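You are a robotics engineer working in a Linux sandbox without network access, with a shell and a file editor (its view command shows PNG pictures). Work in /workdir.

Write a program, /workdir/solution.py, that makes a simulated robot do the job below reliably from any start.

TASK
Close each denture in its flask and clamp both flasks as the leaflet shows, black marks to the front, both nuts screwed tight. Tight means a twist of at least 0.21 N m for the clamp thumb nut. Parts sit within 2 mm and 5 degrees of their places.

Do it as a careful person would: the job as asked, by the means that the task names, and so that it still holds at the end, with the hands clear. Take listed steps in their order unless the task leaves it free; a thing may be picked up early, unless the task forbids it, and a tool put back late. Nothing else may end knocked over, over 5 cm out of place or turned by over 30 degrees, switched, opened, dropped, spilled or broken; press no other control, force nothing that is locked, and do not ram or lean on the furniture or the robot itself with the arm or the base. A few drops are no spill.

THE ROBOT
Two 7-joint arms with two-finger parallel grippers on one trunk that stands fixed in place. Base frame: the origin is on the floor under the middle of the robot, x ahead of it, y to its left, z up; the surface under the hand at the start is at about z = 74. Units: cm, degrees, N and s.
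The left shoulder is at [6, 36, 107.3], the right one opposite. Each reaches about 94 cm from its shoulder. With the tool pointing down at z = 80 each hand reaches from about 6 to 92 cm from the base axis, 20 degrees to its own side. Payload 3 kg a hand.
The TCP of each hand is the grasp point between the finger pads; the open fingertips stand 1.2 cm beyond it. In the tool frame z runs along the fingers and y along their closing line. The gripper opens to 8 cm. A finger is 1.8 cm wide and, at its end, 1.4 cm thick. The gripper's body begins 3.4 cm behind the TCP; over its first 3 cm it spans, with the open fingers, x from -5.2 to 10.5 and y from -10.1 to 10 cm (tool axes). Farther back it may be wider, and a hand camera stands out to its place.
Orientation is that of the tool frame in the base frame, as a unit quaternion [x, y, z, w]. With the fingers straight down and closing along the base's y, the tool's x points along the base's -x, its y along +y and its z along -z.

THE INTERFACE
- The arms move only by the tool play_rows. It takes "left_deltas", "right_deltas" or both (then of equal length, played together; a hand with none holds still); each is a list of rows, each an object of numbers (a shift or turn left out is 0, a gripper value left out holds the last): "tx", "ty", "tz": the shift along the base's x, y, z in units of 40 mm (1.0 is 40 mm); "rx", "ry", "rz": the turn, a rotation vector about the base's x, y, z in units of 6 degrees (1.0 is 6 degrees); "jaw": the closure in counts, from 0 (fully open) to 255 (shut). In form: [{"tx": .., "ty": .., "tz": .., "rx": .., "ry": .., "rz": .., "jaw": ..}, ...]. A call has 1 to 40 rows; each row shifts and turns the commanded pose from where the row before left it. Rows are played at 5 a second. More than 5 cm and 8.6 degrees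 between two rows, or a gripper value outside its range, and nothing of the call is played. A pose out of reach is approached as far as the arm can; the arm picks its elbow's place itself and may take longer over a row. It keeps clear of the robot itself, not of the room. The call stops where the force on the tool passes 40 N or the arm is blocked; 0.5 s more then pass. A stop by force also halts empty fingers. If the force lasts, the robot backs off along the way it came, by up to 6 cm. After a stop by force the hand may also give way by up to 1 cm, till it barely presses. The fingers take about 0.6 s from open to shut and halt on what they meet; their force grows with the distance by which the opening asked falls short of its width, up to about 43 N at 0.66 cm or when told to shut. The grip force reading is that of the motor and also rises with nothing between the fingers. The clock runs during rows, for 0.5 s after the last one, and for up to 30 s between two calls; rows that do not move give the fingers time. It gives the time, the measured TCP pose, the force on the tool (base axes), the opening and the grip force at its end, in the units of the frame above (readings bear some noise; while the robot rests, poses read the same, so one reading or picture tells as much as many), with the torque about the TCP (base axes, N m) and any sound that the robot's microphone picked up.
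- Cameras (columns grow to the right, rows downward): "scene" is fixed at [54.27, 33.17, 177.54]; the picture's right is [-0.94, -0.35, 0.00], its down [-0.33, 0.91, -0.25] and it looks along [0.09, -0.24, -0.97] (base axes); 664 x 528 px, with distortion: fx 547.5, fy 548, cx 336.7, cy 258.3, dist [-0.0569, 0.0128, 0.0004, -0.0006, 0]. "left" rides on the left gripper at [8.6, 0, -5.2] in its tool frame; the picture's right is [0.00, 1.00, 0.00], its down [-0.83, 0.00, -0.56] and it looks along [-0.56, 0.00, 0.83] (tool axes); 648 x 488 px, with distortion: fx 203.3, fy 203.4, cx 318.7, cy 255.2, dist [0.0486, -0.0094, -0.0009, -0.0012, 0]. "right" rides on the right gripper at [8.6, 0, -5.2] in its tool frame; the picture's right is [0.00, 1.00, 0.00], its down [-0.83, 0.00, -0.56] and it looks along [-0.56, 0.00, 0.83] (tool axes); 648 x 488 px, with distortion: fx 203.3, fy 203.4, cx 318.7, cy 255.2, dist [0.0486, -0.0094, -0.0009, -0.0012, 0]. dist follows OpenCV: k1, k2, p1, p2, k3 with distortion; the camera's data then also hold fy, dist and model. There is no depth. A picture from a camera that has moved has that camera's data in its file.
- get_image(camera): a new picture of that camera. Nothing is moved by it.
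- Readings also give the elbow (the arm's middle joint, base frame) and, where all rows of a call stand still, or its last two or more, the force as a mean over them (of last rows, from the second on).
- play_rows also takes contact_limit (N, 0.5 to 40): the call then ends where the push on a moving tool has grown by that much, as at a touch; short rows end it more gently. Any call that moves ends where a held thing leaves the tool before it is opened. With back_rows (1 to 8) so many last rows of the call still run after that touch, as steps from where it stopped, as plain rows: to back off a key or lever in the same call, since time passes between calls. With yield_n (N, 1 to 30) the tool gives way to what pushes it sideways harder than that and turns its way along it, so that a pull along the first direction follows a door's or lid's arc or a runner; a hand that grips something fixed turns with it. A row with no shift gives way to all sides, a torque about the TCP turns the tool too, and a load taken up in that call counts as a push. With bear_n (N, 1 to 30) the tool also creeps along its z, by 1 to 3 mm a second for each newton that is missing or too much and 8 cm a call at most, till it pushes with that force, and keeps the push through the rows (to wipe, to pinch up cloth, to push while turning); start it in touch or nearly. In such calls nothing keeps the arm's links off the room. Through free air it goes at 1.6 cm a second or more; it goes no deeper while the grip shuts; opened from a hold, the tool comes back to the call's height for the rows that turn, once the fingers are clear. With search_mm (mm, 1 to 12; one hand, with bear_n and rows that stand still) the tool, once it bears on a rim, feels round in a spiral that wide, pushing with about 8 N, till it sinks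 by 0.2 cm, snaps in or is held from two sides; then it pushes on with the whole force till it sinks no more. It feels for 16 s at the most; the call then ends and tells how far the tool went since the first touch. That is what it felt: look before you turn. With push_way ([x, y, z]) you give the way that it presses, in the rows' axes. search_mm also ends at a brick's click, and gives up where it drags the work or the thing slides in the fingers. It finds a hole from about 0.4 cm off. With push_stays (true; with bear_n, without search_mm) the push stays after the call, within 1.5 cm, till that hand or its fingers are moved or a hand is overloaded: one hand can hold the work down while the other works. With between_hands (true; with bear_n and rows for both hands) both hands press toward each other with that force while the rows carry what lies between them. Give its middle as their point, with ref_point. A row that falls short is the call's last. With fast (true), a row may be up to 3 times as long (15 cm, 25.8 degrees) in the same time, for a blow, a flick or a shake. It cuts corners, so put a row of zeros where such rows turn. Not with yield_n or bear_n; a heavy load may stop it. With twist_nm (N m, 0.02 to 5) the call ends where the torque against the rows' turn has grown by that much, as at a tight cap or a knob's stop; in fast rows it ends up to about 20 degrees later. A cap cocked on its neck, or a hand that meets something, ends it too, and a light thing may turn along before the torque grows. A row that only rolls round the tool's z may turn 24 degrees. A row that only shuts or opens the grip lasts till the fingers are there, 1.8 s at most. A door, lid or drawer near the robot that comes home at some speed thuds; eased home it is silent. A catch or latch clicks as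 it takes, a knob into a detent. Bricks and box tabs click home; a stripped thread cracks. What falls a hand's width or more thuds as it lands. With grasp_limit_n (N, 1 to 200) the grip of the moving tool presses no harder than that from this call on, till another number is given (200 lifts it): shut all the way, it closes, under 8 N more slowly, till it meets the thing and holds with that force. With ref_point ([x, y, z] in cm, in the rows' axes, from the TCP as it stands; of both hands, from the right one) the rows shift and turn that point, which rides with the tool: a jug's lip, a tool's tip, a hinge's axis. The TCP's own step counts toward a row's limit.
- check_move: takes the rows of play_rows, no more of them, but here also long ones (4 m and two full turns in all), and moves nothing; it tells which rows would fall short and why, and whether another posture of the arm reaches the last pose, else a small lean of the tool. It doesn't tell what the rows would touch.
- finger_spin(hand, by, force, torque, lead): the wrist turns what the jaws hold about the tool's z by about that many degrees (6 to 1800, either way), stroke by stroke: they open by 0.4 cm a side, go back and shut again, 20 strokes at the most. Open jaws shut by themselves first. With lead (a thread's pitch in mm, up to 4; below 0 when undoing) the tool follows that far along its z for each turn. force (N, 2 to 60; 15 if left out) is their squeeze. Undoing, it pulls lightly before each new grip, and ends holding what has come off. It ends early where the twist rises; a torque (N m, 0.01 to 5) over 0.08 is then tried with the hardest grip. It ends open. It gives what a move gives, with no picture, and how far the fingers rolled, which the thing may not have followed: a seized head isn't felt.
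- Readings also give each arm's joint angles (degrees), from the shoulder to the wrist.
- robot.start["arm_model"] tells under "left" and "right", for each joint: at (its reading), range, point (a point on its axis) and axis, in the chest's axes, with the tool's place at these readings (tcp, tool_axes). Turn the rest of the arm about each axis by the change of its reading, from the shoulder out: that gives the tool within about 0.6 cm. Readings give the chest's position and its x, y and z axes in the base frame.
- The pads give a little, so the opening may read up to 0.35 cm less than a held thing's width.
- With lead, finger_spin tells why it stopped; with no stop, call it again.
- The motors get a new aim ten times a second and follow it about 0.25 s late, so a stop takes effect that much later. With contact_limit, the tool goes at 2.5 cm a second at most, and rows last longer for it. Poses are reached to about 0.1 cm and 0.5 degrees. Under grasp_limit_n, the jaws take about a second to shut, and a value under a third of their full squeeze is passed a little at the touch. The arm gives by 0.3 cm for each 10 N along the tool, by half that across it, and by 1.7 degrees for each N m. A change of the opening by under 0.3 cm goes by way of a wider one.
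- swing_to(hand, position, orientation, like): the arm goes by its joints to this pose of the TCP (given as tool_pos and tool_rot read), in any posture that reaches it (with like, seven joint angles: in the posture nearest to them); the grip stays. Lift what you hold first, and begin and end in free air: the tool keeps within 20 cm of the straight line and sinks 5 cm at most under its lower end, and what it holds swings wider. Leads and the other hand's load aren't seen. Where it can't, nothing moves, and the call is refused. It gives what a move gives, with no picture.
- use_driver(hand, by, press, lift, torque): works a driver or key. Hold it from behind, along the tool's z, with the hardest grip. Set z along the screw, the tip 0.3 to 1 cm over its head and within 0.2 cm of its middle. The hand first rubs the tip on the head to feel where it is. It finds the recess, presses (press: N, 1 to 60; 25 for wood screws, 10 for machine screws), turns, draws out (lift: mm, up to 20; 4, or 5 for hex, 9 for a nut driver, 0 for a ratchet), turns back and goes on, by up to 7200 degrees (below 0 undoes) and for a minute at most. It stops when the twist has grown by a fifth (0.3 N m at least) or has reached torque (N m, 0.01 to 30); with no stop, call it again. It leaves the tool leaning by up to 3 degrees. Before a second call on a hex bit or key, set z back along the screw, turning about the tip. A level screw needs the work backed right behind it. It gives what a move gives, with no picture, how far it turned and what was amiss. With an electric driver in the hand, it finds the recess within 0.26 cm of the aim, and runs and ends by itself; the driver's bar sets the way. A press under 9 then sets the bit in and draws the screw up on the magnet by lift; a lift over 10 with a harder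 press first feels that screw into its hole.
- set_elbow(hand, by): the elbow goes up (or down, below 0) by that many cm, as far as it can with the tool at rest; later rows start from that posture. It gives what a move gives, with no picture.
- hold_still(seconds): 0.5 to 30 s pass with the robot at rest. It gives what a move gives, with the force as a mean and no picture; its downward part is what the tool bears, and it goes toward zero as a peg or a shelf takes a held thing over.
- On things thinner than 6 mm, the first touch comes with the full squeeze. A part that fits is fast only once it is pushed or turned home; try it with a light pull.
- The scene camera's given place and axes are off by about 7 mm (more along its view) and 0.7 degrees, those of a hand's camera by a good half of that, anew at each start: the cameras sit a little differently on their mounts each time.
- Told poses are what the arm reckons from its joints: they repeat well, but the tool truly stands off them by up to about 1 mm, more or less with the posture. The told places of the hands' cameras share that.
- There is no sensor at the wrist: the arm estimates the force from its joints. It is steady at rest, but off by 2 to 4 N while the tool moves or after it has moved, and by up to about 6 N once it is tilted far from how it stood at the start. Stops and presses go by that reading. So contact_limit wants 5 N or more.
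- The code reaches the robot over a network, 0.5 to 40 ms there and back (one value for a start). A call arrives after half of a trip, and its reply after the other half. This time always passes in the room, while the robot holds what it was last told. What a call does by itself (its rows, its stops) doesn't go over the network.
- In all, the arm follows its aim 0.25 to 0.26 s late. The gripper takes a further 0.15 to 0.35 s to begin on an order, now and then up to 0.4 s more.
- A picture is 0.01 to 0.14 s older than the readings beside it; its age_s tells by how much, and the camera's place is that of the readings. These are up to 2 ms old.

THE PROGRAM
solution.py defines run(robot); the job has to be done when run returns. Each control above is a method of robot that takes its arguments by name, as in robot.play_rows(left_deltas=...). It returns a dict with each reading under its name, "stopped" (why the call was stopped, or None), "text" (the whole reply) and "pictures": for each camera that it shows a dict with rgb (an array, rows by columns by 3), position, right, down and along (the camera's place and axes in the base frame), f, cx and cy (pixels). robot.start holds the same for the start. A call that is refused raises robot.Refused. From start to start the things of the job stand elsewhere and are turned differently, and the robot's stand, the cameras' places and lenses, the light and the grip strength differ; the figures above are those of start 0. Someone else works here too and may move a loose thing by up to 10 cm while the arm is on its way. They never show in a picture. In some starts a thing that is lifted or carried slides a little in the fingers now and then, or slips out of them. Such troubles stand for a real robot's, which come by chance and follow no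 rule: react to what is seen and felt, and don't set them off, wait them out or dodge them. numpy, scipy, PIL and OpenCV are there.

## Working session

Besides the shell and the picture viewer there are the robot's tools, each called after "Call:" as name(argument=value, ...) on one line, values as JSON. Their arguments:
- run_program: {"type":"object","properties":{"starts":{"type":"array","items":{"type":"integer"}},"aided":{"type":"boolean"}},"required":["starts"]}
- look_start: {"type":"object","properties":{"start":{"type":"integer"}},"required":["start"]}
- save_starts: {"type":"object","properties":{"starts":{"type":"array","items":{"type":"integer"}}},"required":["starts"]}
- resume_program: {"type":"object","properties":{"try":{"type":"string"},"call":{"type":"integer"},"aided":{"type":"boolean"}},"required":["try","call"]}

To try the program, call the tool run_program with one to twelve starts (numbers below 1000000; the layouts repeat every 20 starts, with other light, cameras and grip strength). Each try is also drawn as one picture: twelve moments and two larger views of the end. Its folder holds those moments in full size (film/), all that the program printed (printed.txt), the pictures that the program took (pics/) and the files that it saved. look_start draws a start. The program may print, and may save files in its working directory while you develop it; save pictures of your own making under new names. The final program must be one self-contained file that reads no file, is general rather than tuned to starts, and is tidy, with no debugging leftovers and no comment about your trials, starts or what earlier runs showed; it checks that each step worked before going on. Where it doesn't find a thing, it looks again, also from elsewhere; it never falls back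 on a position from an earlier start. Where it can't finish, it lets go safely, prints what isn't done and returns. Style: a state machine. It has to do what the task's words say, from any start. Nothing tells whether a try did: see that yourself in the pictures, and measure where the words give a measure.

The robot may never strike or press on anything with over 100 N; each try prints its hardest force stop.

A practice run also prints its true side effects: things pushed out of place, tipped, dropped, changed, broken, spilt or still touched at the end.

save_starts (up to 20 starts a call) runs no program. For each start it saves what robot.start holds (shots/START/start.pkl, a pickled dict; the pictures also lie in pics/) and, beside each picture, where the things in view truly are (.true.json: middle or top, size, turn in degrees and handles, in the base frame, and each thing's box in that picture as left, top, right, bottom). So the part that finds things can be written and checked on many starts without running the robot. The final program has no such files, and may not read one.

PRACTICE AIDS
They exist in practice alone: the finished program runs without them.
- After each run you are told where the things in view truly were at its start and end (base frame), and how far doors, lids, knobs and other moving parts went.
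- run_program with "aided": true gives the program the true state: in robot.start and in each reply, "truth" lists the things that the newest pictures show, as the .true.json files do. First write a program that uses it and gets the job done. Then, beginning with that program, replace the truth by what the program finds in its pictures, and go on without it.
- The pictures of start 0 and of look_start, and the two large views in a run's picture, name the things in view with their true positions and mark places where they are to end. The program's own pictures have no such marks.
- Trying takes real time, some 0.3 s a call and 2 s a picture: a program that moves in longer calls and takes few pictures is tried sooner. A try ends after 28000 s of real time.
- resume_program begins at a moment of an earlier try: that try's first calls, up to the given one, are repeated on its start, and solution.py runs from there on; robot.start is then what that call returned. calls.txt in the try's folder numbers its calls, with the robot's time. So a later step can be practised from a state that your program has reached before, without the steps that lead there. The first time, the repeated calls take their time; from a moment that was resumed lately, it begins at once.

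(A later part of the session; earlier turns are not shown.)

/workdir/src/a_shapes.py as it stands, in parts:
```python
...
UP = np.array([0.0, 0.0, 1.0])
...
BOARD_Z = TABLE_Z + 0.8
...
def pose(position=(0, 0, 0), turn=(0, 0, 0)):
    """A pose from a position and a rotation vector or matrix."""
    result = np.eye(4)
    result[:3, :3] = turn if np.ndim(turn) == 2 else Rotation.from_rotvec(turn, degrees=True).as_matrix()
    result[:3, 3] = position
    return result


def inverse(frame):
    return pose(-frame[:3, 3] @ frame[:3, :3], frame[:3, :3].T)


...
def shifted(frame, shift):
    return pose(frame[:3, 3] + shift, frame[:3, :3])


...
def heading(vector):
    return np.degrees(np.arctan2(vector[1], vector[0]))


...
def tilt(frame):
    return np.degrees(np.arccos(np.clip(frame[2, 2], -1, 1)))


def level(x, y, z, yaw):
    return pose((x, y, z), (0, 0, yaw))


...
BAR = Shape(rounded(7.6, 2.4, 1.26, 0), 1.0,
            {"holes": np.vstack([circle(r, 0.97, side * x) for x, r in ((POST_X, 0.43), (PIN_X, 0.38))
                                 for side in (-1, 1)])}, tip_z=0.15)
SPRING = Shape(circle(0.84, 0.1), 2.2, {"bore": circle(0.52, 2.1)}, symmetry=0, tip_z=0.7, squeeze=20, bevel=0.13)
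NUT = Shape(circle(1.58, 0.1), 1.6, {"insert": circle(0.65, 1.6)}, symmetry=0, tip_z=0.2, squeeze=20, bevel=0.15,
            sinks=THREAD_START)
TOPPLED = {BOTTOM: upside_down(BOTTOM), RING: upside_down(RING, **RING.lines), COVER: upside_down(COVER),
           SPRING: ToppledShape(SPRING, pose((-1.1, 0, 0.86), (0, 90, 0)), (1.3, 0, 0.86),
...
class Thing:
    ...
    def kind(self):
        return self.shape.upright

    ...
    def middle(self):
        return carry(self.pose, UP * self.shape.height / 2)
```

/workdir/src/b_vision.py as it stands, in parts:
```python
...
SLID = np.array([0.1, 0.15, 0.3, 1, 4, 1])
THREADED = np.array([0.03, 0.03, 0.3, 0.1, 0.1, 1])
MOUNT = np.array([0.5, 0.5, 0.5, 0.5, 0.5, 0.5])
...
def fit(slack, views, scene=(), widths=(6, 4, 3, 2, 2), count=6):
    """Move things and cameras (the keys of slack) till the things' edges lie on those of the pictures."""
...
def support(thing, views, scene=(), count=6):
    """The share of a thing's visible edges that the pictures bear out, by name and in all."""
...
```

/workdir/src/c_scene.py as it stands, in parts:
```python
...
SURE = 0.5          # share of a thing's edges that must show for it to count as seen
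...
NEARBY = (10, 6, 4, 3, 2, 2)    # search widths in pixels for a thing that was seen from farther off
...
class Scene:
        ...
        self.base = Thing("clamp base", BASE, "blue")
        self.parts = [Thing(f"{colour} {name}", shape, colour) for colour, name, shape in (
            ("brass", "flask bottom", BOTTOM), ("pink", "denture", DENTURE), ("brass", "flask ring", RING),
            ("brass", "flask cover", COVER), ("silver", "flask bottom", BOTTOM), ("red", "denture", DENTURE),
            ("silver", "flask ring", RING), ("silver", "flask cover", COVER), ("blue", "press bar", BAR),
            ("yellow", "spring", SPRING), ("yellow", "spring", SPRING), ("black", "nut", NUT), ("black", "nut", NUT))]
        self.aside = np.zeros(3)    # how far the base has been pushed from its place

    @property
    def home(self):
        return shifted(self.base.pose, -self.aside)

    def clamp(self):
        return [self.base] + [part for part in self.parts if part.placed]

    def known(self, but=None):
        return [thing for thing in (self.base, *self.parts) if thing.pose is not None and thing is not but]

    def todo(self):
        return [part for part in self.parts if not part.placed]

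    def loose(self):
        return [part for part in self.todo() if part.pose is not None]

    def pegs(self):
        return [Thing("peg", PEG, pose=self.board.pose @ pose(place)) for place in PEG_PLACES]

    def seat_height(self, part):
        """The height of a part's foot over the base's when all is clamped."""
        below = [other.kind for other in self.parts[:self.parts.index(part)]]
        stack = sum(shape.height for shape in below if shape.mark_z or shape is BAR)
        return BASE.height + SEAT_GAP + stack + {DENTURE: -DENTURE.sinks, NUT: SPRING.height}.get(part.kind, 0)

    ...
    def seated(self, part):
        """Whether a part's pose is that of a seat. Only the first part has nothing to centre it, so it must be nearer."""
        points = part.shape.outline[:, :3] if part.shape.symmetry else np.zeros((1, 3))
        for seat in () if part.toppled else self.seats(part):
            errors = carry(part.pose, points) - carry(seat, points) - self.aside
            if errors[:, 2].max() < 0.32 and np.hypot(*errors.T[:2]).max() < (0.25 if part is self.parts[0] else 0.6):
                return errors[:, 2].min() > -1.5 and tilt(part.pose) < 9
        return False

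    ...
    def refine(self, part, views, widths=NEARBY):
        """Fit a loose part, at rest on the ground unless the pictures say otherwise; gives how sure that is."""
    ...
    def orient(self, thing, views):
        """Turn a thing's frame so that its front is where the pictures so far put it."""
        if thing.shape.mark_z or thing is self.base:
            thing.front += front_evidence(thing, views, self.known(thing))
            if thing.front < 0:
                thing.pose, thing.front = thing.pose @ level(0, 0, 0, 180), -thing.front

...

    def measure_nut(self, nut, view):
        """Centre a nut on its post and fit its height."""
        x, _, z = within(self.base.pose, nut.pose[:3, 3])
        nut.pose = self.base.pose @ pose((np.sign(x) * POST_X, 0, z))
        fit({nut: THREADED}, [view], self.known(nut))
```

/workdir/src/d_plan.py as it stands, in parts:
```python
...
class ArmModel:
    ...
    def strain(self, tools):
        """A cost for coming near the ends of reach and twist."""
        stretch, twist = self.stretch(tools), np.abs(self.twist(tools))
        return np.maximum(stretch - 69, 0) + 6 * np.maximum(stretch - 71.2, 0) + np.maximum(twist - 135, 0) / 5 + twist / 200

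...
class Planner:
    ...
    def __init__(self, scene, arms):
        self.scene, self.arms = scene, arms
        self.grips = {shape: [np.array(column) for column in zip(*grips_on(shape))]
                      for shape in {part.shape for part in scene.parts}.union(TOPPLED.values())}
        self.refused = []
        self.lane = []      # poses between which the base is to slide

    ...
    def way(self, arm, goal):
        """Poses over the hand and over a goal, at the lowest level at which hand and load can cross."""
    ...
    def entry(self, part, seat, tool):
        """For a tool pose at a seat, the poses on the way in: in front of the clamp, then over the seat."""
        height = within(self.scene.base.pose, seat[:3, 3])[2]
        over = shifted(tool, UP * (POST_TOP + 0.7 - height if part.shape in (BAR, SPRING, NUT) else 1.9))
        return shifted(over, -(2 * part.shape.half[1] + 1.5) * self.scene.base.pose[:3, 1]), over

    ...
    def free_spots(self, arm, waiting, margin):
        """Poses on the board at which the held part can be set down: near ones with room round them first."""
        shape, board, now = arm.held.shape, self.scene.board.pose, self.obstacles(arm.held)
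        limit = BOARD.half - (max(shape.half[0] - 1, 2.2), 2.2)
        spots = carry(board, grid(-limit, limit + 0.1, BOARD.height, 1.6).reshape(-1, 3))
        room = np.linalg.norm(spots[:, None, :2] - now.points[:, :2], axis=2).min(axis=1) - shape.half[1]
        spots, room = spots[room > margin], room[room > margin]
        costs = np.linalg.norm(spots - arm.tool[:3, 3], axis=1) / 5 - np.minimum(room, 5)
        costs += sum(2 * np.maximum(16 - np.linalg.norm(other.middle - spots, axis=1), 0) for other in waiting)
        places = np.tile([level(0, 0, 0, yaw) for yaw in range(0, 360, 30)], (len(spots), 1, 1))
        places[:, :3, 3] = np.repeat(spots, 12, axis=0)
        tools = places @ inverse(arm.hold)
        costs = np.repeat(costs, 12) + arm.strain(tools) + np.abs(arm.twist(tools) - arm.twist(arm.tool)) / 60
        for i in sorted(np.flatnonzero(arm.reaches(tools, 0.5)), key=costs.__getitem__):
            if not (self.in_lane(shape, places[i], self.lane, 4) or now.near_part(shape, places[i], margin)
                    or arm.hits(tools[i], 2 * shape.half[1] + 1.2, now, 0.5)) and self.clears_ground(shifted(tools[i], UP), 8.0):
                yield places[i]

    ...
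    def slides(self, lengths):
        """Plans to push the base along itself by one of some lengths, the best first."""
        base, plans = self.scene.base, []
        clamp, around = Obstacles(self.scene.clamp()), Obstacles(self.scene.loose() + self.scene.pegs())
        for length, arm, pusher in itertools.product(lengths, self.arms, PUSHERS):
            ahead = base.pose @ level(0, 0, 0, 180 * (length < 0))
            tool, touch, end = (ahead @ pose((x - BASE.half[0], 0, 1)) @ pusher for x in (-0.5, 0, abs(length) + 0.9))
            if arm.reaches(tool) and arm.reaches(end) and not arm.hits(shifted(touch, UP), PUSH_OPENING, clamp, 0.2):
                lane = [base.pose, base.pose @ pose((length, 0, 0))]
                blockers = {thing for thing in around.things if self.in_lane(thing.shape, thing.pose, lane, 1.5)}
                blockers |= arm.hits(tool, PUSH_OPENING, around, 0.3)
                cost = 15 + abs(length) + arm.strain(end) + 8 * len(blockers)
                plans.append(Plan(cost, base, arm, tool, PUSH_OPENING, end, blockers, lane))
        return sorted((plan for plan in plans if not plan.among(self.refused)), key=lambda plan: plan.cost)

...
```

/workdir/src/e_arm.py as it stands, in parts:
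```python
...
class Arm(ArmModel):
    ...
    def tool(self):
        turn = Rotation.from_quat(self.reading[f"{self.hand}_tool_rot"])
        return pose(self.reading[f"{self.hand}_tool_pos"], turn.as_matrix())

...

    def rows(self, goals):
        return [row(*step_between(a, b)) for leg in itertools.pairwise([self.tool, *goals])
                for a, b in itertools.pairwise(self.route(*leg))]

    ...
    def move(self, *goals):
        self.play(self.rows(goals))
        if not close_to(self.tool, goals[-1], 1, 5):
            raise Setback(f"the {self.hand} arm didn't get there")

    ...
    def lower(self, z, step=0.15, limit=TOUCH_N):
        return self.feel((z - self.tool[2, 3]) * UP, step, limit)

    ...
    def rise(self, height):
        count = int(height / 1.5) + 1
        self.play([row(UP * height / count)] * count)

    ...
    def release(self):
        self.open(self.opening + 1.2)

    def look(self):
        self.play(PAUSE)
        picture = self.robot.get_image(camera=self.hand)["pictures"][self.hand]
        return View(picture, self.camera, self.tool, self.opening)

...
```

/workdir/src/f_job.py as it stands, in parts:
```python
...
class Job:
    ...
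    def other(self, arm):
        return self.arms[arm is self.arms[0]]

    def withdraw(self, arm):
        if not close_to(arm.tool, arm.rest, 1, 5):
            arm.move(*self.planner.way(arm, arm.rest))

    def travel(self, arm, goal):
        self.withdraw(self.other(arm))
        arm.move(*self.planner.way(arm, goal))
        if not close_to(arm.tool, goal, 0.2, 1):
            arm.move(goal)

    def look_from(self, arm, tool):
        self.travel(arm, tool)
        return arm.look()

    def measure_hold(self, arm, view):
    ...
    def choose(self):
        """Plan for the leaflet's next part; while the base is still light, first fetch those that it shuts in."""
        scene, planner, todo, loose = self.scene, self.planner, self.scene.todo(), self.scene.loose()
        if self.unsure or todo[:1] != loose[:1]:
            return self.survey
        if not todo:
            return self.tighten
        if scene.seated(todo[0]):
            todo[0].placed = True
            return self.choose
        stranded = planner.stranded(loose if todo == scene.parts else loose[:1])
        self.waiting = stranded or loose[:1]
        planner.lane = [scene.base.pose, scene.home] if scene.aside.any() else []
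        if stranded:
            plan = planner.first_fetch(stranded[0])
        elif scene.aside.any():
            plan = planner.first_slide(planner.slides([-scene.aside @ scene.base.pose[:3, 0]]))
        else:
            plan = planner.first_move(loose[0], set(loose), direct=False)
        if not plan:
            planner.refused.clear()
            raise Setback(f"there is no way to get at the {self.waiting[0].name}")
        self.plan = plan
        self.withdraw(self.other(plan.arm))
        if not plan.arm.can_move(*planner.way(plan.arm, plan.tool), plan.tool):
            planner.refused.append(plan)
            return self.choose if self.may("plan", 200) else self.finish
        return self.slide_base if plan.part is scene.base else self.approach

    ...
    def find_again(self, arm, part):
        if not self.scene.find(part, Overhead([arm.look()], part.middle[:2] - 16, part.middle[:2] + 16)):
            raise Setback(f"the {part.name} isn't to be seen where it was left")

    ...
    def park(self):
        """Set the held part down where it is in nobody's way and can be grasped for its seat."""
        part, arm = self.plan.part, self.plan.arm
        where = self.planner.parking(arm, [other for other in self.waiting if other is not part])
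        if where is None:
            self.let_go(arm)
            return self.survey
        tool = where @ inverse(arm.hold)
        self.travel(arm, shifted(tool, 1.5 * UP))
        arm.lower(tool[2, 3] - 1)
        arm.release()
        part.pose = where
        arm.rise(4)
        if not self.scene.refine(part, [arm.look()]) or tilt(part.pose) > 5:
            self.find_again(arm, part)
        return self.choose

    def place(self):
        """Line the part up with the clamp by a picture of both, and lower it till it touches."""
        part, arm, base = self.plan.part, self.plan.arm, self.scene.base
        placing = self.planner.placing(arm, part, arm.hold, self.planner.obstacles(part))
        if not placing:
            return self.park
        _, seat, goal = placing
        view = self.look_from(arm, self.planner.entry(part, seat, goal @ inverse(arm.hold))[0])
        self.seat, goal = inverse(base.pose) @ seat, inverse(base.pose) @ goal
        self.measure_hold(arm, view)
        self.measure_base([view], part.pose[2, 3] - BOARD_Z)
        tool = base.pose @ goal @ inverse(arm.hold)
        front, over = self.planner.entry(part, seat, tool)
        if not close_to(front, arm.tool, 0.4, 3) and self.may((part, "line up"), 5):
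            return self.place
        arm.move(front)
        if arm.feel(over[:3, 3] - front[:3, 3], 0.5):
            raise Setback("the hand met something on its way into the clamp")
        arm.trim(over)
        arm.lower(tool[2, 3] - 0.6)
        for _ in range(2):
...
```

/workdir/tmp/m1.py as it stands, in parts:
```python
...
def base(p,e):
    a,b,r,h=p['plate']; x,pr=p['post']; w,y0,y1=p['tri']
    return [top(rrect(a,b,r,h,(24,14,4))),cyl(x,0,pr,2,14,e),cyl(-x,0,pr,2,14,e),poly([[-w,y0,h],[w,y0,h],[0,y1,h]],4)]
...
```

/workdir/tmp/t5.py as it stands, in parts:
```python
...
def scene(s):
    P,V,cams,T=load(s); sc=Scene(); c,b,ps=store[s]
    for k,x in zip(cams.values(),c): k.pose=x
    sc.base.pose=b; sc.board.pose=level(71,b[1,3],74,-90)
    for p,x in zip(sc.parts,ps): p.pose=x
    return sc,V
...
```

```bash
cd /workdir && cat > tmp/a.py <<'E'
from tmp.ed import ed
ed('b', "THREADED = np", "STACKED = np.array([0.3, 0.3, 0.05, 0.2, 0.2, 1])\nTHREADED = np")
ed('c', """                return errors[:, 2].min() > -1.5 and tilt(part.pose) < 9
""", """                return errors[:, 2].min() > -1.5 and np.ptp(errors[:, 2]) < 0.35 and tilt(part.pose) < 9
""",
"""    def measure_nut(self""", """    def measure_stack(self, view):
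        \"\"\"The pose of a base on which the topmost flask part would stand exactly in its place.\"\"\"
        for top in [part for part in self.clamp() if part.kind.mark_z][-1:]:
            top.pose = self.base.pose @ pose(self.seat_height(top) * UP)
            fit({top: STACKED}, [view], self.known(top), NEARBY[2:])
            if support(top, [view], self.known(top))["all"] > SURE:
                return level(*top.middle[:2], BOARD_Z, heading(top.pose[:3, 0]))
        return self.base.pose

    def measure_nut(self""")
ed('e', """    def rows(self, goals):""", """    @property
    def wound_up(self):
        \"\"\"Whether the shoulder's joints have drifted far round, which cuts the arm's reach.\"\"\"
        return np.abs(self.reading[f"{self.hand}_joint angles"])[[0, 2]].max() > 70

    def unwind(self):
        self.reading = self.robot.swing_to(hand=self.hand, position=self.reading[f"{self.hand}_tool_pos"],
                                           orientation=self.reading[f"{self.hand}_tool_rot"],
                                           like=self.robot.start[f"{self.hand}_joint angles"])

    def rows(self, goals):""")
ed('f', """            arm.move(*self.planner.way(arm, arm.rest))

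    def travel(self, arm, goal):
        self.withdraw(self.other(arm))
""", """            arm.move(*self.planner.way(arm, arm.rest))
        if arm.wound_up:
            arm.unwind()

    def make_ready(self, arm):
        self.withdraw(self.other(arm))
        if arm.wound_up:
            self.withdraw(arm)

    def travel(self, arm, goal):
        self.make_ready(arm)
""",
"""        self.withdraw(self.other(plan.arm))
""", """        self.make_ready(plan.arm)
""",
"""        tool = base.pose @ goal @ inverse(arm.hold)
""", """        tool = (base.pose if part.shape in ON_POSTS else self.scene.measure_stack(view)) @ goal @ inverse(arm.hold)
""",
"""        tool = where @ inverse(arm.hold)
        self.travel(arm, shifted(tool, 1.5 * UP))
        arm.lower(tool[2, 3] - 1)
        arm.release()
        part.pose = where
        arm.rise(4)
        if not self.scene.refine(part, [arm.look()]) or tilt(part.pose) > 5:
            self.find_again(arm, part)
        return self.choose
""", """        tool = where @ inverse(arm.hold)
        self.planner.bad_spots.append(where[:3, 3])
        self.travel(arm, shifted(tool, 1.5 * UP))
        self.planner.bad_spots.clear()
        arm.lower(tool[2, 3] - 1)
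        arm.release()
        part.pose = where
        arm.rise(4)
        views = [arm.look()]
        if self.scene.refine(part, views) and tilt(part.pose) < 5:
            self.scene.orient(part, views)
        else:
            self.find_again(arm, part)
        return self.choose
""")
ed('a', "TOPPLED = {", "ON_POSTS = (BAR, SPRING, NUT)\nTOPPLED = {")
ed('d', "part.shape in (BAR, SPRING, NUT)", "part.shape in ON_POSTS",
"""        self.refused = []
""", """        self.refused = []   # plans that were tried or that the arm can't carry out
        self.bad_spots = []  # parking places that the held part couldn't be brought to
""",
"""        places = np.tile(""", """        costs += sum(4 * np.maximum(6 - np.linalg.norm(spot - spots, axis=1), 0) for spot in self.bad_spots)
        places = np.tile(""",
"""                cost = 15 + abs(length) + arm.strain(end) + 8 * len(blockers)
""", """                cost = 15 * len(clamp.things) + abs(length) + arm.strain(end) + 8 * len(blockers)
""")
E
./py tmp/a.py; cat tmp/chk.py; EXTRA="MOST_SETBACKS=6" ./build
```

```text
from tmp.held import *
from collections import defaultdict
D=defaultdict(list)
for j in cases(sys.argv[1:],('check',)):
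    p=j.plan.part; sc=j.scene; sc.measure_base([j.view],j.seat[2,3]); fit({p:LOOSE},[j.view],sc.known(p),NEARBY[1:])
    e=np.r_[offset(sc.base.pose@j.seat,p.pose),support(p,[j.view],sc.known(p))['all']]; D[p.name.split()[-1]].append(e)
    if not sc.seated(p): print(j.tag,p.name,e)
for k,v in D.items(): print(k.ljust(8),np.median(v,0),np.abs(v).max(0)[:6],np.min(v,0)[6].round(2))
1873 solution.py
```

```bash
cd /workdir && sed -i "s/    if not sc.seated(p): print(j.tag,p.name,e)/    z=np.ptp(carry(p.pose,p.shape.outline[:,:3])[:,2])\n    if not sc.seated(p) or z>.2 and p.shape.symmetry: print(j.tag,p.name,e,round(z,2),sc.seated(p))/" tmp/chk.py && ./py tmp/chk.py '028_start[02]' '030_*' '031*'
```

```text
031_13:341 red denture [ 0.01  0.04  0.04  0.1  -5.61 -3.57  0.83] 0.5 False
bottom   [ 0.05 -0.01  0.07  0.35  0.11 -0.    0.91] [0.17 0.16 0.14 0.67 0.48 0.45] 0.77
denture  [ 0.01 -0.06  0.02  0.17  0.27  0.97  0.88] [0.42 0.26 0.15 1.48 5.61 3.57] 0.0
ring     [-0.   -0.05  0.08  0.08  0.18 -0.12  0.8 ] [0.22 0.16 0.16 0.4  0.64 0.5 ] 0.7
cover    [ 0.02 -0.01  0.05  0.35  0.11 -0.03  0.76] [0.16 0.1  0.12 0.64 0.37 0.64] 0.64
bar      [-0.02  0.03  0.17  0.04 -0.11 -0.75  0.89] [0.07 0.04 0.24 0.15 0.31 0.84] 0.86
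spring   [ 0.02 -0.03  0.13  1.57 -0.47 -0.    0.84] [0.1  0.14 0.26 3.03 4.11 0.41] 0.73
nut      [-0.05  0.03 -0.12  0.17  0.24  0.06  0.95] [0.2  0.12 0.18 0.55 0.71 0.22] 0.9
```

Call:
run_program(starts=[5,6,9,10,11,12,15,16], aided=true)

```text
start 5: the program ran to its end; ended at 1068 s after 744 calls; force stops 1, the hardest at 40 N; side effects: none; picture: runs/032_start5/film.png
truly, at the start (base frame, cm): brass flask bottom middle [55.0, 22.3, 75.9], turned -87.0 degrees; pink denture middle [73.5, 36.0, 75.6], turned -90.0 degrees; brass flask ring middle [68.8, 27.1, 76.2], turned -175.0 degrees; brass flask cover middle [83.0, 34.4, 75.6], turned 121.0 degrees; silver flask bottom middle [83.1, -23.5, 76.1], turned -11.0 degrees; red denture middle [73.5, -19.0, 75.6], turned -90.0 degrees; silver flask ring middle [64.5, -22.0, 76.2], turned -32.0 degrees; silver flask cover middle [71.2, -8.2, 75.6], turned 72.0 degrees; blue press bar middle [57.6, -4.4, 75.3], turned 131.0 degrees; yellow clamp spring middle [52.6, 7.9, 75.1], turned 139.0 degrees; yellow clamp spring middle [89.3, 19.5, 75.1], turned 63.0 degrees; clamp thumb nut middle [82.1, 0.1, 75.6], turned 176.0 degrees; clamp thumb nut middle [82.0, -13.5, 75.6], turned -90.0 degrees; flask clamp base middle [74.0, 8.5, 83.0], turned -90.0 degrees; grey parts board middle [71.0, 8.5, 75.0], turned -90.0 degrees; teal t-shirt middle [68.6, -45.0, 78.5], its own corners (two of the hem, then the upper outer ends) [[73.0, -31.4, 74.6], [70.4, -45.0, 74.5], [60.9, -36.4, 74.7], [76.5, -38.0, 74.5]], the middle of its top edge [67.7, -59.0, 75.3], 13% lying open
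truly, at the end (base frame, cm): brass flask bottom middle [70.7, 7.7, 77.8], turned -114.0 degrees; brass flask ring middle [70.7, 7.7, 79.9], turned -114.0 degrees; brass flask cover middle [70.6, 7.7, 81.5], turned -114.0 degrees; silver flask bottom middle [70.6, 7.6, 83.0], turned -114.0 degrees; silver flask ring middle [70.6, 7.7, 85.1], turned -114.0 degrees; silver flask cover middle [70.6, 7.7, 86.7], turned -114.0 degrees; blue press bar middle [70.7, 7.8, 88.0], turned 66.0 degrees; yellow clamp spring middle [68.2, 2.1, 88.9], turned 128.0 degrees; yellow clamp spring middle [73.2, 13.4, 90.4], turned 40.0 degrees; clamp thumb nut middle [71.0, -8.9, 75.6], turned -154.0 degrees; clamp thumb nut middle [68.2, 2.1, 91.5], turned 100.0 degrees; teal t-shirt middle [68.6, -45.0, 78.5], its own corners (two of the hem, then the upper outer ends) [[73.0, -31.4, 74.6], [70.4, -45.0, 74.5], [60.9, -36.4, 74.7], [76.4, -38.0, 74.5]], the middle of its top edge [67.7, -59.0, 75.3], 13% lying open; folded teal t-shirt middle [75.2, 60.2, 76.9], turned -89.0 degrees; folded teal t-shirt middle [75.7, 60.7, 74.9], turned -91.0 degrees; grey laundry basket middle [81.5, -45.1, 76.5], turned -90.0 degrees
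Setback: the fingers didn't get down to the silver flask bottom
Setback: the right arm stopped in row 4 (right hand): the force on the tool passed its limit at 40 N (the readings are from after the stop); the commanded pose is now the measured one
Setback: the left arm didn't get there
Setback: the left arm didn't get there
Setback: the left arm didn't get there
Setback: the left arm didn't get there
Setback: the left arm didn't get there
Setback: the left arm didn't get there
Not done: not in the clamp are black nut
Not done: the nuts aren't both tight.

start 6: the program ran to its end; ended at 1217 s after 610 calls; force stops 0; side effects: none; picture: runs/032_start6/film.png
truly, at the start (base frame, cm): brass flask bottom middle [57.0, 18.7, 76.1], turned -45.0 degrees; pink denture middle [73.5, 31.0, 75.6], turned -90.0 degrees; brass flask ring middle [63.5, 32.0, 76.2], turned -90.0 degrees; brass flask cover middle [68.9, 18.2, 75.6], turned 0.0 degrees; silver flask bottom middle [54.7, -25.5, 75.9], turned 81.0 degrees; red denture middle [73.5, -24.0, 75.6], turned -90.0 degrees; silver flask ring middle [64.6, 2.1, 76.2], turned -89.0 degrees; silver flask cover middle [61.6, -12.0, 75.6], turned 55.0 degrees; blue press bar middle [57.3, 3.7, 75.3], turned -95.0 degrees; yellow clamp spring middle [53.0, 28.2, 75.1], turned 105.0 degrees; yellow clamp spring middle [79.6, 31.3, 75.9], turned 96.0 degrees; clamp thumb nut middle [83.8, -4.8, 75.6], turned 20.0 degrees; clamp thumb nut middle [82.0, -18.5, 75.6], turned -90.0 degrees; folded teal t-shirt middle [75.1, 55.3, 76.9], turned -89.0 degrees; flask clamp base middle [74.0, 3.5, 83.0], turned -90.0 degrees; grey parts board middle [71.0, 3.5, 75.0], turned -90.0 degrees
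truly, at the end (base frame, cm): brass flask bottom middle [73.9, 3.5, 77.8], turned -90.0 degrees; brass flask ring middle [73.9, 3.5, 79.9], turned -90.0 degrees; brass flask cover middle [73.9, 3.5, 81.5], turned -91.0 degrees; silver flask bottom middle [73.9, 3.5, 83.0], turned -90.0 degrees; silver flask ring middle [73.9, 3.6, 85.1], turned -90.0 degrees; silver flask cover middle [73.9, 3.6, 86.7], turned -91.0 degrees; blue press bar middle [74.0, 3.5, 87.4], turned -91.0 degrees; yellow clamp spring middle [74.0, -2.7, 89.0], turned -4.0 degrees; yellow clamp spring middle [74.0, 9.8, 89.0], turned 81.0 degrees; clamp thumb nut middle [74.0, 9.7, 90.9], turned -43.0 degrees; clamp thumb nut middle [74.0, -2.7, 90.9], turned -128.0 degrees; teal t-shirt middle [68.6, -50.0, 78.5], its own corners (two of the hem, then the upper outer ends) [[73.0, -36.4, 74.6], [70.5, -50.0, 74.5], [60.9, -41.4, 74.7], [76.5, -43.0, 74.5]], the middle of its top edge [67.7, -63.9, 75.3], 13% lying open; folded teal t-shirt middle [75.1, 55.3, 76.9], turned -89.0 degrees; folded teal t-shirt middle [75.7, 55.7, 74.9], turned -91.0 degrees
Both flasks are closed and clamped.

start 9: the program ran to its end; ended at 1488 s after 771 calls; force stops 1, the hardest at 40 N; side effects: none; picture: runs/032_start9/film.png
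truly, at the start (base frame, cm): brass flask bottom middle [75.2, 20.1, 76.1], turned -80.0 degrees; pink denture middle [73.5, 31.0, 75.6], turned -90.0 degrees; brass flask ring middle [89.5, 31.1, 75.9], turned -8.0 degrees; brass flask cover middle [57.3, 31.8, 75.6], turned -91.0 degrees; silver flask bottom middle [64.8, -13.1, 76.1], turned 72.0 degrees; red denture middle [73.5, -24.0, 75.6], turned -90.0 degrees; silver flask ring middle [55.2, -19.6, 76.1], turned 103.0 degrees; silver flask cover middle [73.5, -13.0, 75.6], turned -90.0 degrees; blue press bar middle [59.0, 11.4, 75.3], turned 14.0 degrees; yellow clamp spring middle [81.4, -2.2, 75.9], turned -65.0 degrees; yellow clamp spring middle [82.8, 5.7, 75.9], turned -8.0 degrees; clamp thumb nut middle [82.0, -11.5, 75.6], turned -90.0 degrees; clamp thumb nut middle [82.0, -18.5, 75.6], turned -90.0 degrees; grey parts board middle [71.0, 3.5, 75.0], turned -90.0 degrees; flask clamp base middle [74.0, 3.5, 83.0], turned -90.0 degrees; teal t-shirt middle [68.6, -50.0, 78.5], its own corners (two of the hem, then the upper outer ends) [[73.0, -36.4, 74.6], [70.4, -50.0, 74.5], [60.9, -41.4, 74.7], [76.5, -43.0, 74.5]], the middle of its top edge [67.7, -64.0, 75.3], 13% lying open
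truly, at the end (base frame, cm): brass flask bottom middle [74.0, 3.6, 77.8], turned -90.0 degrees; brass flask ring middle [74.0, 3.6, 79.9], turned -90.0 degrees; brass flask cover middle [73.9, 3.6, 81.5], turned -90.0 degrees; silver flask bottom middle [73.9, 3.6, 83.0], turned -89.0 degrees; silver flask ring middle [73.9, 3.6, 85.1], turned -90.0 degrees; silver flask cover middle [74.0, 3.6, 86.7], turned -90.0 degrees; blue press bar middle [74.0, 3.6, 87.4], turned -90.0 degrees; yellow clamp spring middle [74.1, -2.5, 89.0], turned -77.0 degrees; yellow clamp spring middle [74.0, 9.7, 89.0], turned -37.0 degrees; clamp thumb nut middle [74.0, 9.8, 90.9], turned -134.0 degrees; clamp thumb nut middle [74.0, -2.6, 90.9], turned -118.0 degrees; teal t-shirt middle [68.6, -50.0, 78.5], its own corners (two of the hem, then the upper outer ends) [[73.0, -36.4, 74.6], [70.4, -50.0, 74.5], [60.9, -41.4, 74.7], [76.5, -43.0, 74.5]], the middle of its top edge [67.7, -64.0, 75.3], 13% lying open; folded teal t-shirt middle [75.2, 55.2, 76.9], turned -89.0 degrees; folded teal t-shirt middle [75.7, 55.7, 74.9], turned -91.0 degrees
Setback: the silver flask cover isn't in the fingers as it should be
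Not found: silver flask ring
Both flasks are closed and clamped.

start 10: the program ran to its end; ended at 1353 s after 724 calls; force stops 0; side effects: none; picture: runs/032_start10/film.png
truly, at the start (base frame, cm): brass flask bottom middle [64.9, 15.8, 76.1], turned 179.0 degrees; pink denture middle [73.5, 26.0, 75.6], turned -90.0 degrees; brass flask ring middle [56.9, 26.6, 76.2], turned 70.0 degrees; brass flask cover middle [75.5, 15.8, 75.6], turned 70.0 degrees; silver flask bottom middle [60.5, -18.6, 76.1], turned 109.0 degrees; red denture middle [73.7, -30.8, 75.6], turned 9.0 degrees; silver flask ring middle [63.5, -30.0, 76.2], turned -90.0 degrees; silver flask cover middle [73.1, -20.5, 75.6], turned -93.0 degrees; blue press bar middle [59.6, -2.4, 75.3], turned 171.0 degrees; yellow clamp spring middle [83.6, -10.9, 75.9], turned -179.0 degrees; yellow clamp spring middle [89.7, -8.3, 75.1], turned 84.0 degrees; clamp thumb nut middle [83.5, -20.3, 75.6], turned -15.0 degrees; clamp thumb nut middle [82.5, -25.8, 75.6], turned -135.0 degrees; teal t-shirt middle [68.6, -55.0, 78.5], its own corners (two of the hem, then the upper outer ends) [[73.0, -41.4, 74.6], [70.4, -55.0, 74.5], [60.9, -46.4, 74.7], [76.5, -48.0, 74.5]], the middle of its top edge [67.7, -69.0, 75.3], 13% lying open; grey parts board middle [71.0, -1.5, 75.0], turned -90.0 degrees; grey laundry basket middle [81.5, -55.0, 76.5], turned -90.0 degrees
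truly, at the end (base frame, cm): brass flask bottom middle [74.0, -1.5, 77.8], turned -90.0 degrees; brass flask ring middle [73.9, -1.5, 79.9], turned -90.0 degrees; brass flask cover middle [73.9, -1.5, 81.5], turned -90.0 degrees; silver flask bottom middle [73.9, -1.4, 83.0], turned -90.0 degrees; silver flask ring middle [74.0, -1.4, 85.1], turned -90.0 degrees; silver flask cover middle [74.0, -1.4, 86.7], turned -90.0 degrees; blue press bar middle [74.0, -1.5, 87.4], turned 90.0 degrees; yellow clamp spring middle [74.0, -7.6, 89.0], turned 172.0 degrees; yellow clamp spring middle [74.0, 4.7, 89.0], turned 104.0 degrees; clamp thumb nut middle [74.0, 4.7, 90.9], turned -42.0 degrees; clamp thumb nut middle [74.0, -7.7, 90.9], turned -161.0 degrees; teal t-shirt middle [68.6, -55.0, 78.5], its own corners (two of the hem, then the upper outer ends) [[73.0, -41.4, 74.6], [70.4, -55.0, 74.5], [60.9, -46.4, 74.7], [76.5, -48.0, 74.5]], the middle of its top edge [67.7, -69.0, 75.3], 13% lying open; folded teal t-shirt middle [75.2, 50.2, 76.9], turned -89.0 degrees; folded teal t-shirt middle [75.7, 50.7, 74.9], turned -91.0 degrees
Setback: the clamp base isn't where it was
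Setback: the clamp base isn't where it was
Both flasks are closed and clamped.

start 11: the program ran to its end; ended at 1305 s after 655 calls; force stops 0; side effects: none; picture: runs/032_start11/film.png
truly, at the start (base frame, cm): brass flask bottom middle [83.3, -1.2, 76.1], turned 92.0 degrees; pink denture middle [73.5, 31.0, 75.6], turned -90.0 degrees; brass flask ring middle [55.8, 29.0, 76.2], turned 17.0 degrees; brass flask cover middle [62.3, 18.4, 75.6], turned 117.0 degrees; silver flask bottom middle [55.6, -15.9, 76.0], turned 91.0 degrees; red denture middle [73.5, -24.0, 75.6], turned -90.0 degrees; silver flask ring middle [63.5, -25.0, 76.2], turned -90.0 degrees; silver flask cover middle [85.5, 12.7, 75.6], turned 125.0 degrees; blue press bar middle [59.0, -0.7, 75.3], turned 18.0 degrees; yellow clamp spring middle [79.6, 29.0, 75.9], turned -147.0 degrees; yellow clamp spring middle [83.3, 33.2, 75.9], turned -123.0 degrees; clamp thumb nut middle [83.2, -10.8, 75.6], turned 46.0 degrees; clamp thumb nut middle [82.0, -18.5, 75.6], turned -90.0 degrees; flask clamp base middle [74.0, 3.5, 83.0], turned -90.0 degrees; grey parts board middle [71.0, 3.5, 75.0], turned -90.0 degrees; teal t-shirt middle [68.6, -50.0, 78.5], its own corners (two of the hem, then the upper outer ends) [[73.0, -36.4, 74.6], [70.5, -50.0, 74.5], [60.9, -41.4, 74.7], [76.5, -43.0, 74.5]], the middle of its top edge [67.7, -63.9, 75.3], 13% lying open
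truly, at the end (base frame, cm): brass flask bottom middle [74.0, 3.3, 77.8], turned -90.0 degrees; brass flask ring middle [74.0, 3.3, 79.9], turned -90.0 degrees; brass flask cover middle [74.0, 3.3, 81.5], turned -90.0 degrees; silver flask bottom middle [74.0, 3.3, 83.0], turned -90.0 degrees; silver flask ring middle [74.1, 3.3, 85.1], turned -90.0 degrees; silver flask cover middle [74.1, 3.3, 86.7], turned -90.0 degrees; blue press bar middle [74.1, 3.3, 87.4], turned 90.0 degrees; yellow clamp spring middle [74.1, 9.6, 89.0], turned 177.0 degrees; yellow clamp spring middle [74.0, -2.8, 89.0], turned -136.0 degrees; clamp thumb nut middle [74.0, 9.5, 90.9], turned -7.0 degrees; clamp thumb nut middle [74.0, -2.9, 90.9], turned -126.0 degrees; teal t-shirt middle [68.6, -50.0, 78.5], its own corners (two of the hem, then the upper outer ends) [[73.0, -36.4, 74.6], [70.5, -50.0, 74.5], [60.9, -41.4, 74.7], [76.5, -43.0, 74.5]], the middle of its top edge [67.7, -63.9, 75.3], 13% lying open; folded teal t-shirt middle [75.1, 55.3, 76.9], turned -89.0 degrees; folded teal t-shirt middle [75.7, 55.7, 74.9], turned -91.0 degrees
Both flasks are closed and clamped.

start 12: the program ran to its end; ended at 1503 s after 809 calls; force stops 0; side effects: none; picture: runs/032_start12/film.png
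truly, at the start (base frame, cm): brass flask bottom middle [85.6, -5.2, 76.1], turned 98.0 degrees; pink denture middle [73.5, 21.0, 75.6], turned -90.0 degrees; brass flask ring middle [57.3, 11.9, 76.2], turned 0.0 degrees; brass flask cover middle [71.2, 9.0, 75.6], turned -60.0 degrees; silver flask bottom middle [57.1, -22.6, 76.1], turned 13.0 degrees; red denture middle [73.4, -35.9, 75.6], turned 95.0 degrees; silver flask ring middle [65.0, -33.0, 76.2], turned -93.0 degrees; silver flask cover middle [73.5, -23.0, 75.6], turned -90.0 degrees; blue press bar middle [62.5, 19.9, 75.3], turned -1.0 degrees; yellow clamp spring middle [78.4, 18.6, 75.9], turned 86.0 degrees; yellow clamp spring middle [82.0, 20.5, 75.9], turned 34.0 degrees; clamp thumb nut middle [82.4, -18.9, 75.6], turned 26.0 degrees; clamp thumb nut middle [82.0, -28.5, 75.6], turned -90.0 degrees; folded teal t-shirt middle [75.1, 45.3, 76.9], turned -89.0 degrees; folded teal t-shirt middle [75.7, 45.7, 74.9], turned -91.0 degrees; teal t-shirt middle [68.6, -60.0, 78.5], its own corners (two of the hem, then the upper outer ends) [[73.0, -46.4, 74.6], [70.5, -60.0, 74.5], [60.9, -51.4, 74.7], [76.5, -53.0, 74.5]], the middle of its top edge [67.7, -73.9, 75.3], 13% lying open
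truly, at the end (base frame, cm): brass flask bottom middle [74.0, -6.7, 77.8], turned -90.0 degrees; brass flask ring middle [73.9, -6.7, 79.9], turned -90.0 degrees; brass flask cover middle [73.9, -6.7, 81.5], turned -90.0 degrees; silver flask bottom middle [73.9, -6.8, 83.0], turned -90.0 degrees; silver flask ring middle [74.0, -6.8, 85.1], turned -90.0 degrees; silver flask cover middle [74.0, -6.7, 86.7], turned -90.0 degrees; blue press bar middle [74.0, -6.6, 87.4], turned 90.0 degrees; yellow clamp spring middle [74.0, -0.5, 89.0], turned 53.0 degrees; yellow clamp spring middle [74.1, -12.9, 89.0], turned -9.0 degrees; clamp thumb nut middle [74.0, -0.5, 90.9], turned -53.0 degrees; clamp thumb nut middle [74.0, -12.9, 90.9], turned -106.0 degrees; teal t-shirt middle [68.6, -60.0, 78.5], its own corners (two of the hem, then the upper outer ends) [[73.0, -46.4, 74.6], [70.5, -60.0, 74.5], [60.9, -51.4, 74.7], [76.5, -53.0, 74.5]], the middle of its top edge [67.7, -73.9, 75.3], 13% lying open; folded teal t-shirt middle [75.1, 45.3, 76.9], turned -89.0 degrees; folded teal t-shirt middle [75.7, 45.7, 74.9], turned -91.0 degrees
Setback: the fingers didn't get down to the pink denture
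Setback: the fingers didn't get down to the pink denture
Setback: the brass flask cover doesn't seem to sit in its place
Both flasks are closed and clamped.

start 15: the program ran to its end; ended at 1250 s after 622 calls; force stops 0; side effects: none; picture: runs/032_start15/film.png
truly, at the start (base frame, cm): brass flask bottom middle [63.5, 19.5, 76.1], turned -90.0 degrees; pink denture middle [73.9, 29.5, 75.6], turned 111.0 degrees; brass flask ring middle [60.8, 31.4, 76.2], turned 11.0 degrees; brass flask cover middle [73.5, 20.0, 75.6], turned -90.0 degrees; silver flask bottom middle [57.9, -12.4, 76.1], turned 99.0 degrees; red denture middle [73.5, -24.0, 75.6], turned -90.0 degrees; silver flask ring middle [56.4, -22.6, 76.2], turned 179.0 degrees; silver flask cover middle [73.5, -13.0, 75.6], turned -90.0 degrees; blue press bar middle [62.0, 3.5, 75.3], turned -90.0 degrees; yellow clamp spring middle [58.1, 25.0, 75.9], turned 173.0 degrees; yellow clamp spring middle [87.8, 16.8, 75.1], turned -15.0 degrees; clamp thumb nut middle [80.2, -8.0, 75.6], turned -175.0 degrees; clamp thumb nut middle [80.0, -19.0, 75.6], turned -92.0 degrees; flask clamp base middle [74.0, 3.5, 83.0], turned -90.0 degrees; grey parts board middle [71.0, 3.5, 75.0], turned -90.0 degrees; teal t-shirt middle [68.6, -50.0, 78.5], its own corners (two of the hem, then the upper outer ends) [[73.0, -36.4, 74.6], [70.4, -50.0, 74.5], [60.9, -41.4, 74.7], [76.5, -43.0, 74.5]], the middle of its top edge [67.7, -64.0, 75.3], 13% lying open
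truly, at the end (base frame, cm): brass flask bottom middle [74.0, 3.4, 77.8], turned -90.0 degrees; brass flask ring middle [74.0, 3.4, 79.9], turned -90.0 degrees; brass flask cover middle [74.0, 3.4, 81.5], turned -90.0 degrees; silver flask bottom middle [74.0, 3.4, 83.0], turned -90.0 degrees; silver flask ring middle [73.9, 3.4, 85.1], turned -91.0 degrees; silver flask cover middle [73.9, 3.4, 86.7], turned -91.0 degrees; blue press bar middle [74.0, 3.5, 87.4], turned -91.0 degrees; yellow clamp spring middle [74.0, 9.7, 89.0], turned 177.0 degrees; yellow clamp spring middle [74.0, -2.7, 89.0], turned -82.0 degrees; clamp thumb nut middle [74.0, 9.7, 90.9], turned 119.0 degrees; clamp thumb nut middle [74.0, -2.7, 90.9], turned -128.0 degrees; teal t-shirt middle [68.6, -50.0, 78.5], its own corners (two of the hem, then the upper outer ends) [[73.0, -36.4, 74.6], [70.4, -50.0, 74.5], [60.9, -41.4, 74.7], [76.5, -43.0, 74.5]], the middle of its top edge [67.7, -64.0, 75.3], 13% lying open; folded teal t-shirt middle [75.2, 55.2, 76.9], turned -89.0 degrees; folded teal t-shirt middle [75.7, 55.7, 74.9], turned -91.0 degrees
Both flasks are closed and clamped.

start 16: the program ran to its end; ended at 1437 s after 730 calls; force stops 0; side effects: none; picture: runs/032_start16/film.png
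truly, at the start (base frame, cm): brass flask bottom middle [59.1, 25.0, 76.1], turned 4.0 degrees; pink denture middle [75.1, 29.9, 75.6], turned 111.0 degrees; brass flask ring middle [84.3, 7.5, 76.2], turned 78.0 degrees; brass flask cover middle [73.5, 20.0, 75.6], turned -90.0 degrees; silver flask bottom middle [60.4, -11.5, 76.1], turned -131.0 degrees; red denture middle [73.5, -24.0, 75.6], turned -90.0 degrees; silver flask ring middle [55.5, -27.6, 76.1], turned -82.0 degrees; silver flask cover middle [71.9, -14.4, 75.6], turned -108.0 degrees; blue press bar middle [60.1, 4.5, 75.3], turned -7.0 degrees; yellow clamp spring middle [88.8, 24.2, 75.1], turned -96.0 degrees; yellow clamp spring middle [65.1, 33.9, 75.9], turned 130.0 degrees; clamp thumb nut middle [83.3, -5.7, 75.6], turned 68.0 degrees; clamp thumb nut middle [83.6, -17.8, 75.6], turned 166.0 degrees; teal t-shirt middle [68.6, -50.0, 78.5], its own corners (two of the hem, then the upper outer ends) [[73.0, -36.4, 74.6], [70.4, -50.0, 74.5], [60.9, -41.4, 74.7], [76.5, -43.0, 74.5]], the middle of its top edge [67.7, -64.0, 75.3], 13% lying open; flask clamp base middle [74.0, 3.5, 83.0], turned -90.0 degrees; grey parts board middle [71.0, 3.5, 75.0], turned -90.0 degrees
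truly, at the end (base frame, cm): brass flask bottom middle [74.0, 3.7, 77.8], turned -92.0 degrees; brass flask ring middle [74.0, 3.7, 79.9], turned -92.0 degrees; brass flask cover middle [74.0, 3.7, 81.5], turned -92.0 degrees; silver flask bottom middle [74.1, 3.8, 83.0], turned -92.0 degrees; silver flask ring middle [74.1, 3.8, 85.1], turned -92.0 degrees; silver flask cover middle [74.1, 3.8, 86.7], turned -93.0 degrees; blue press bar middle [74.1, 3.7, 87.4], turned -92.0 degrees; yellow clamp spring middle [73.7, -2.5, 89.0], turned -112.0 degrees; yellow clamp spring middle [74.3, 9.8, 89.0], turned 140.0 degrees; clamp thumb nut middle [74.3, 9.9, 90.9], turned 39.0 degrees; clamp thumb nut middle [73.8, -2.5, 90.9], turned 43.0 degrees; teal t-shirt middle [68.6, -50.0, 78.5], its own corners (two of the hem, then the upper outer ends) [[73.0, -36.4, 74.6], [70.4, -50.0, 74.5], [60.9, -41.4, 74.7], [76.5, -43.0, 74.5]], the middle of its top edge [67.7, -64.0, 75.3], 13% lying open; folded teal t-shirt middle [75.2, 55.2, 76.9], turned -89.0 degrees; folded teal t-shirt middle [75.7, 55.7, 74.9], turned -91.0 degrees
Setback: the fingers didn't get down to the clamp base
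Both flasks are closed and clamped.
```

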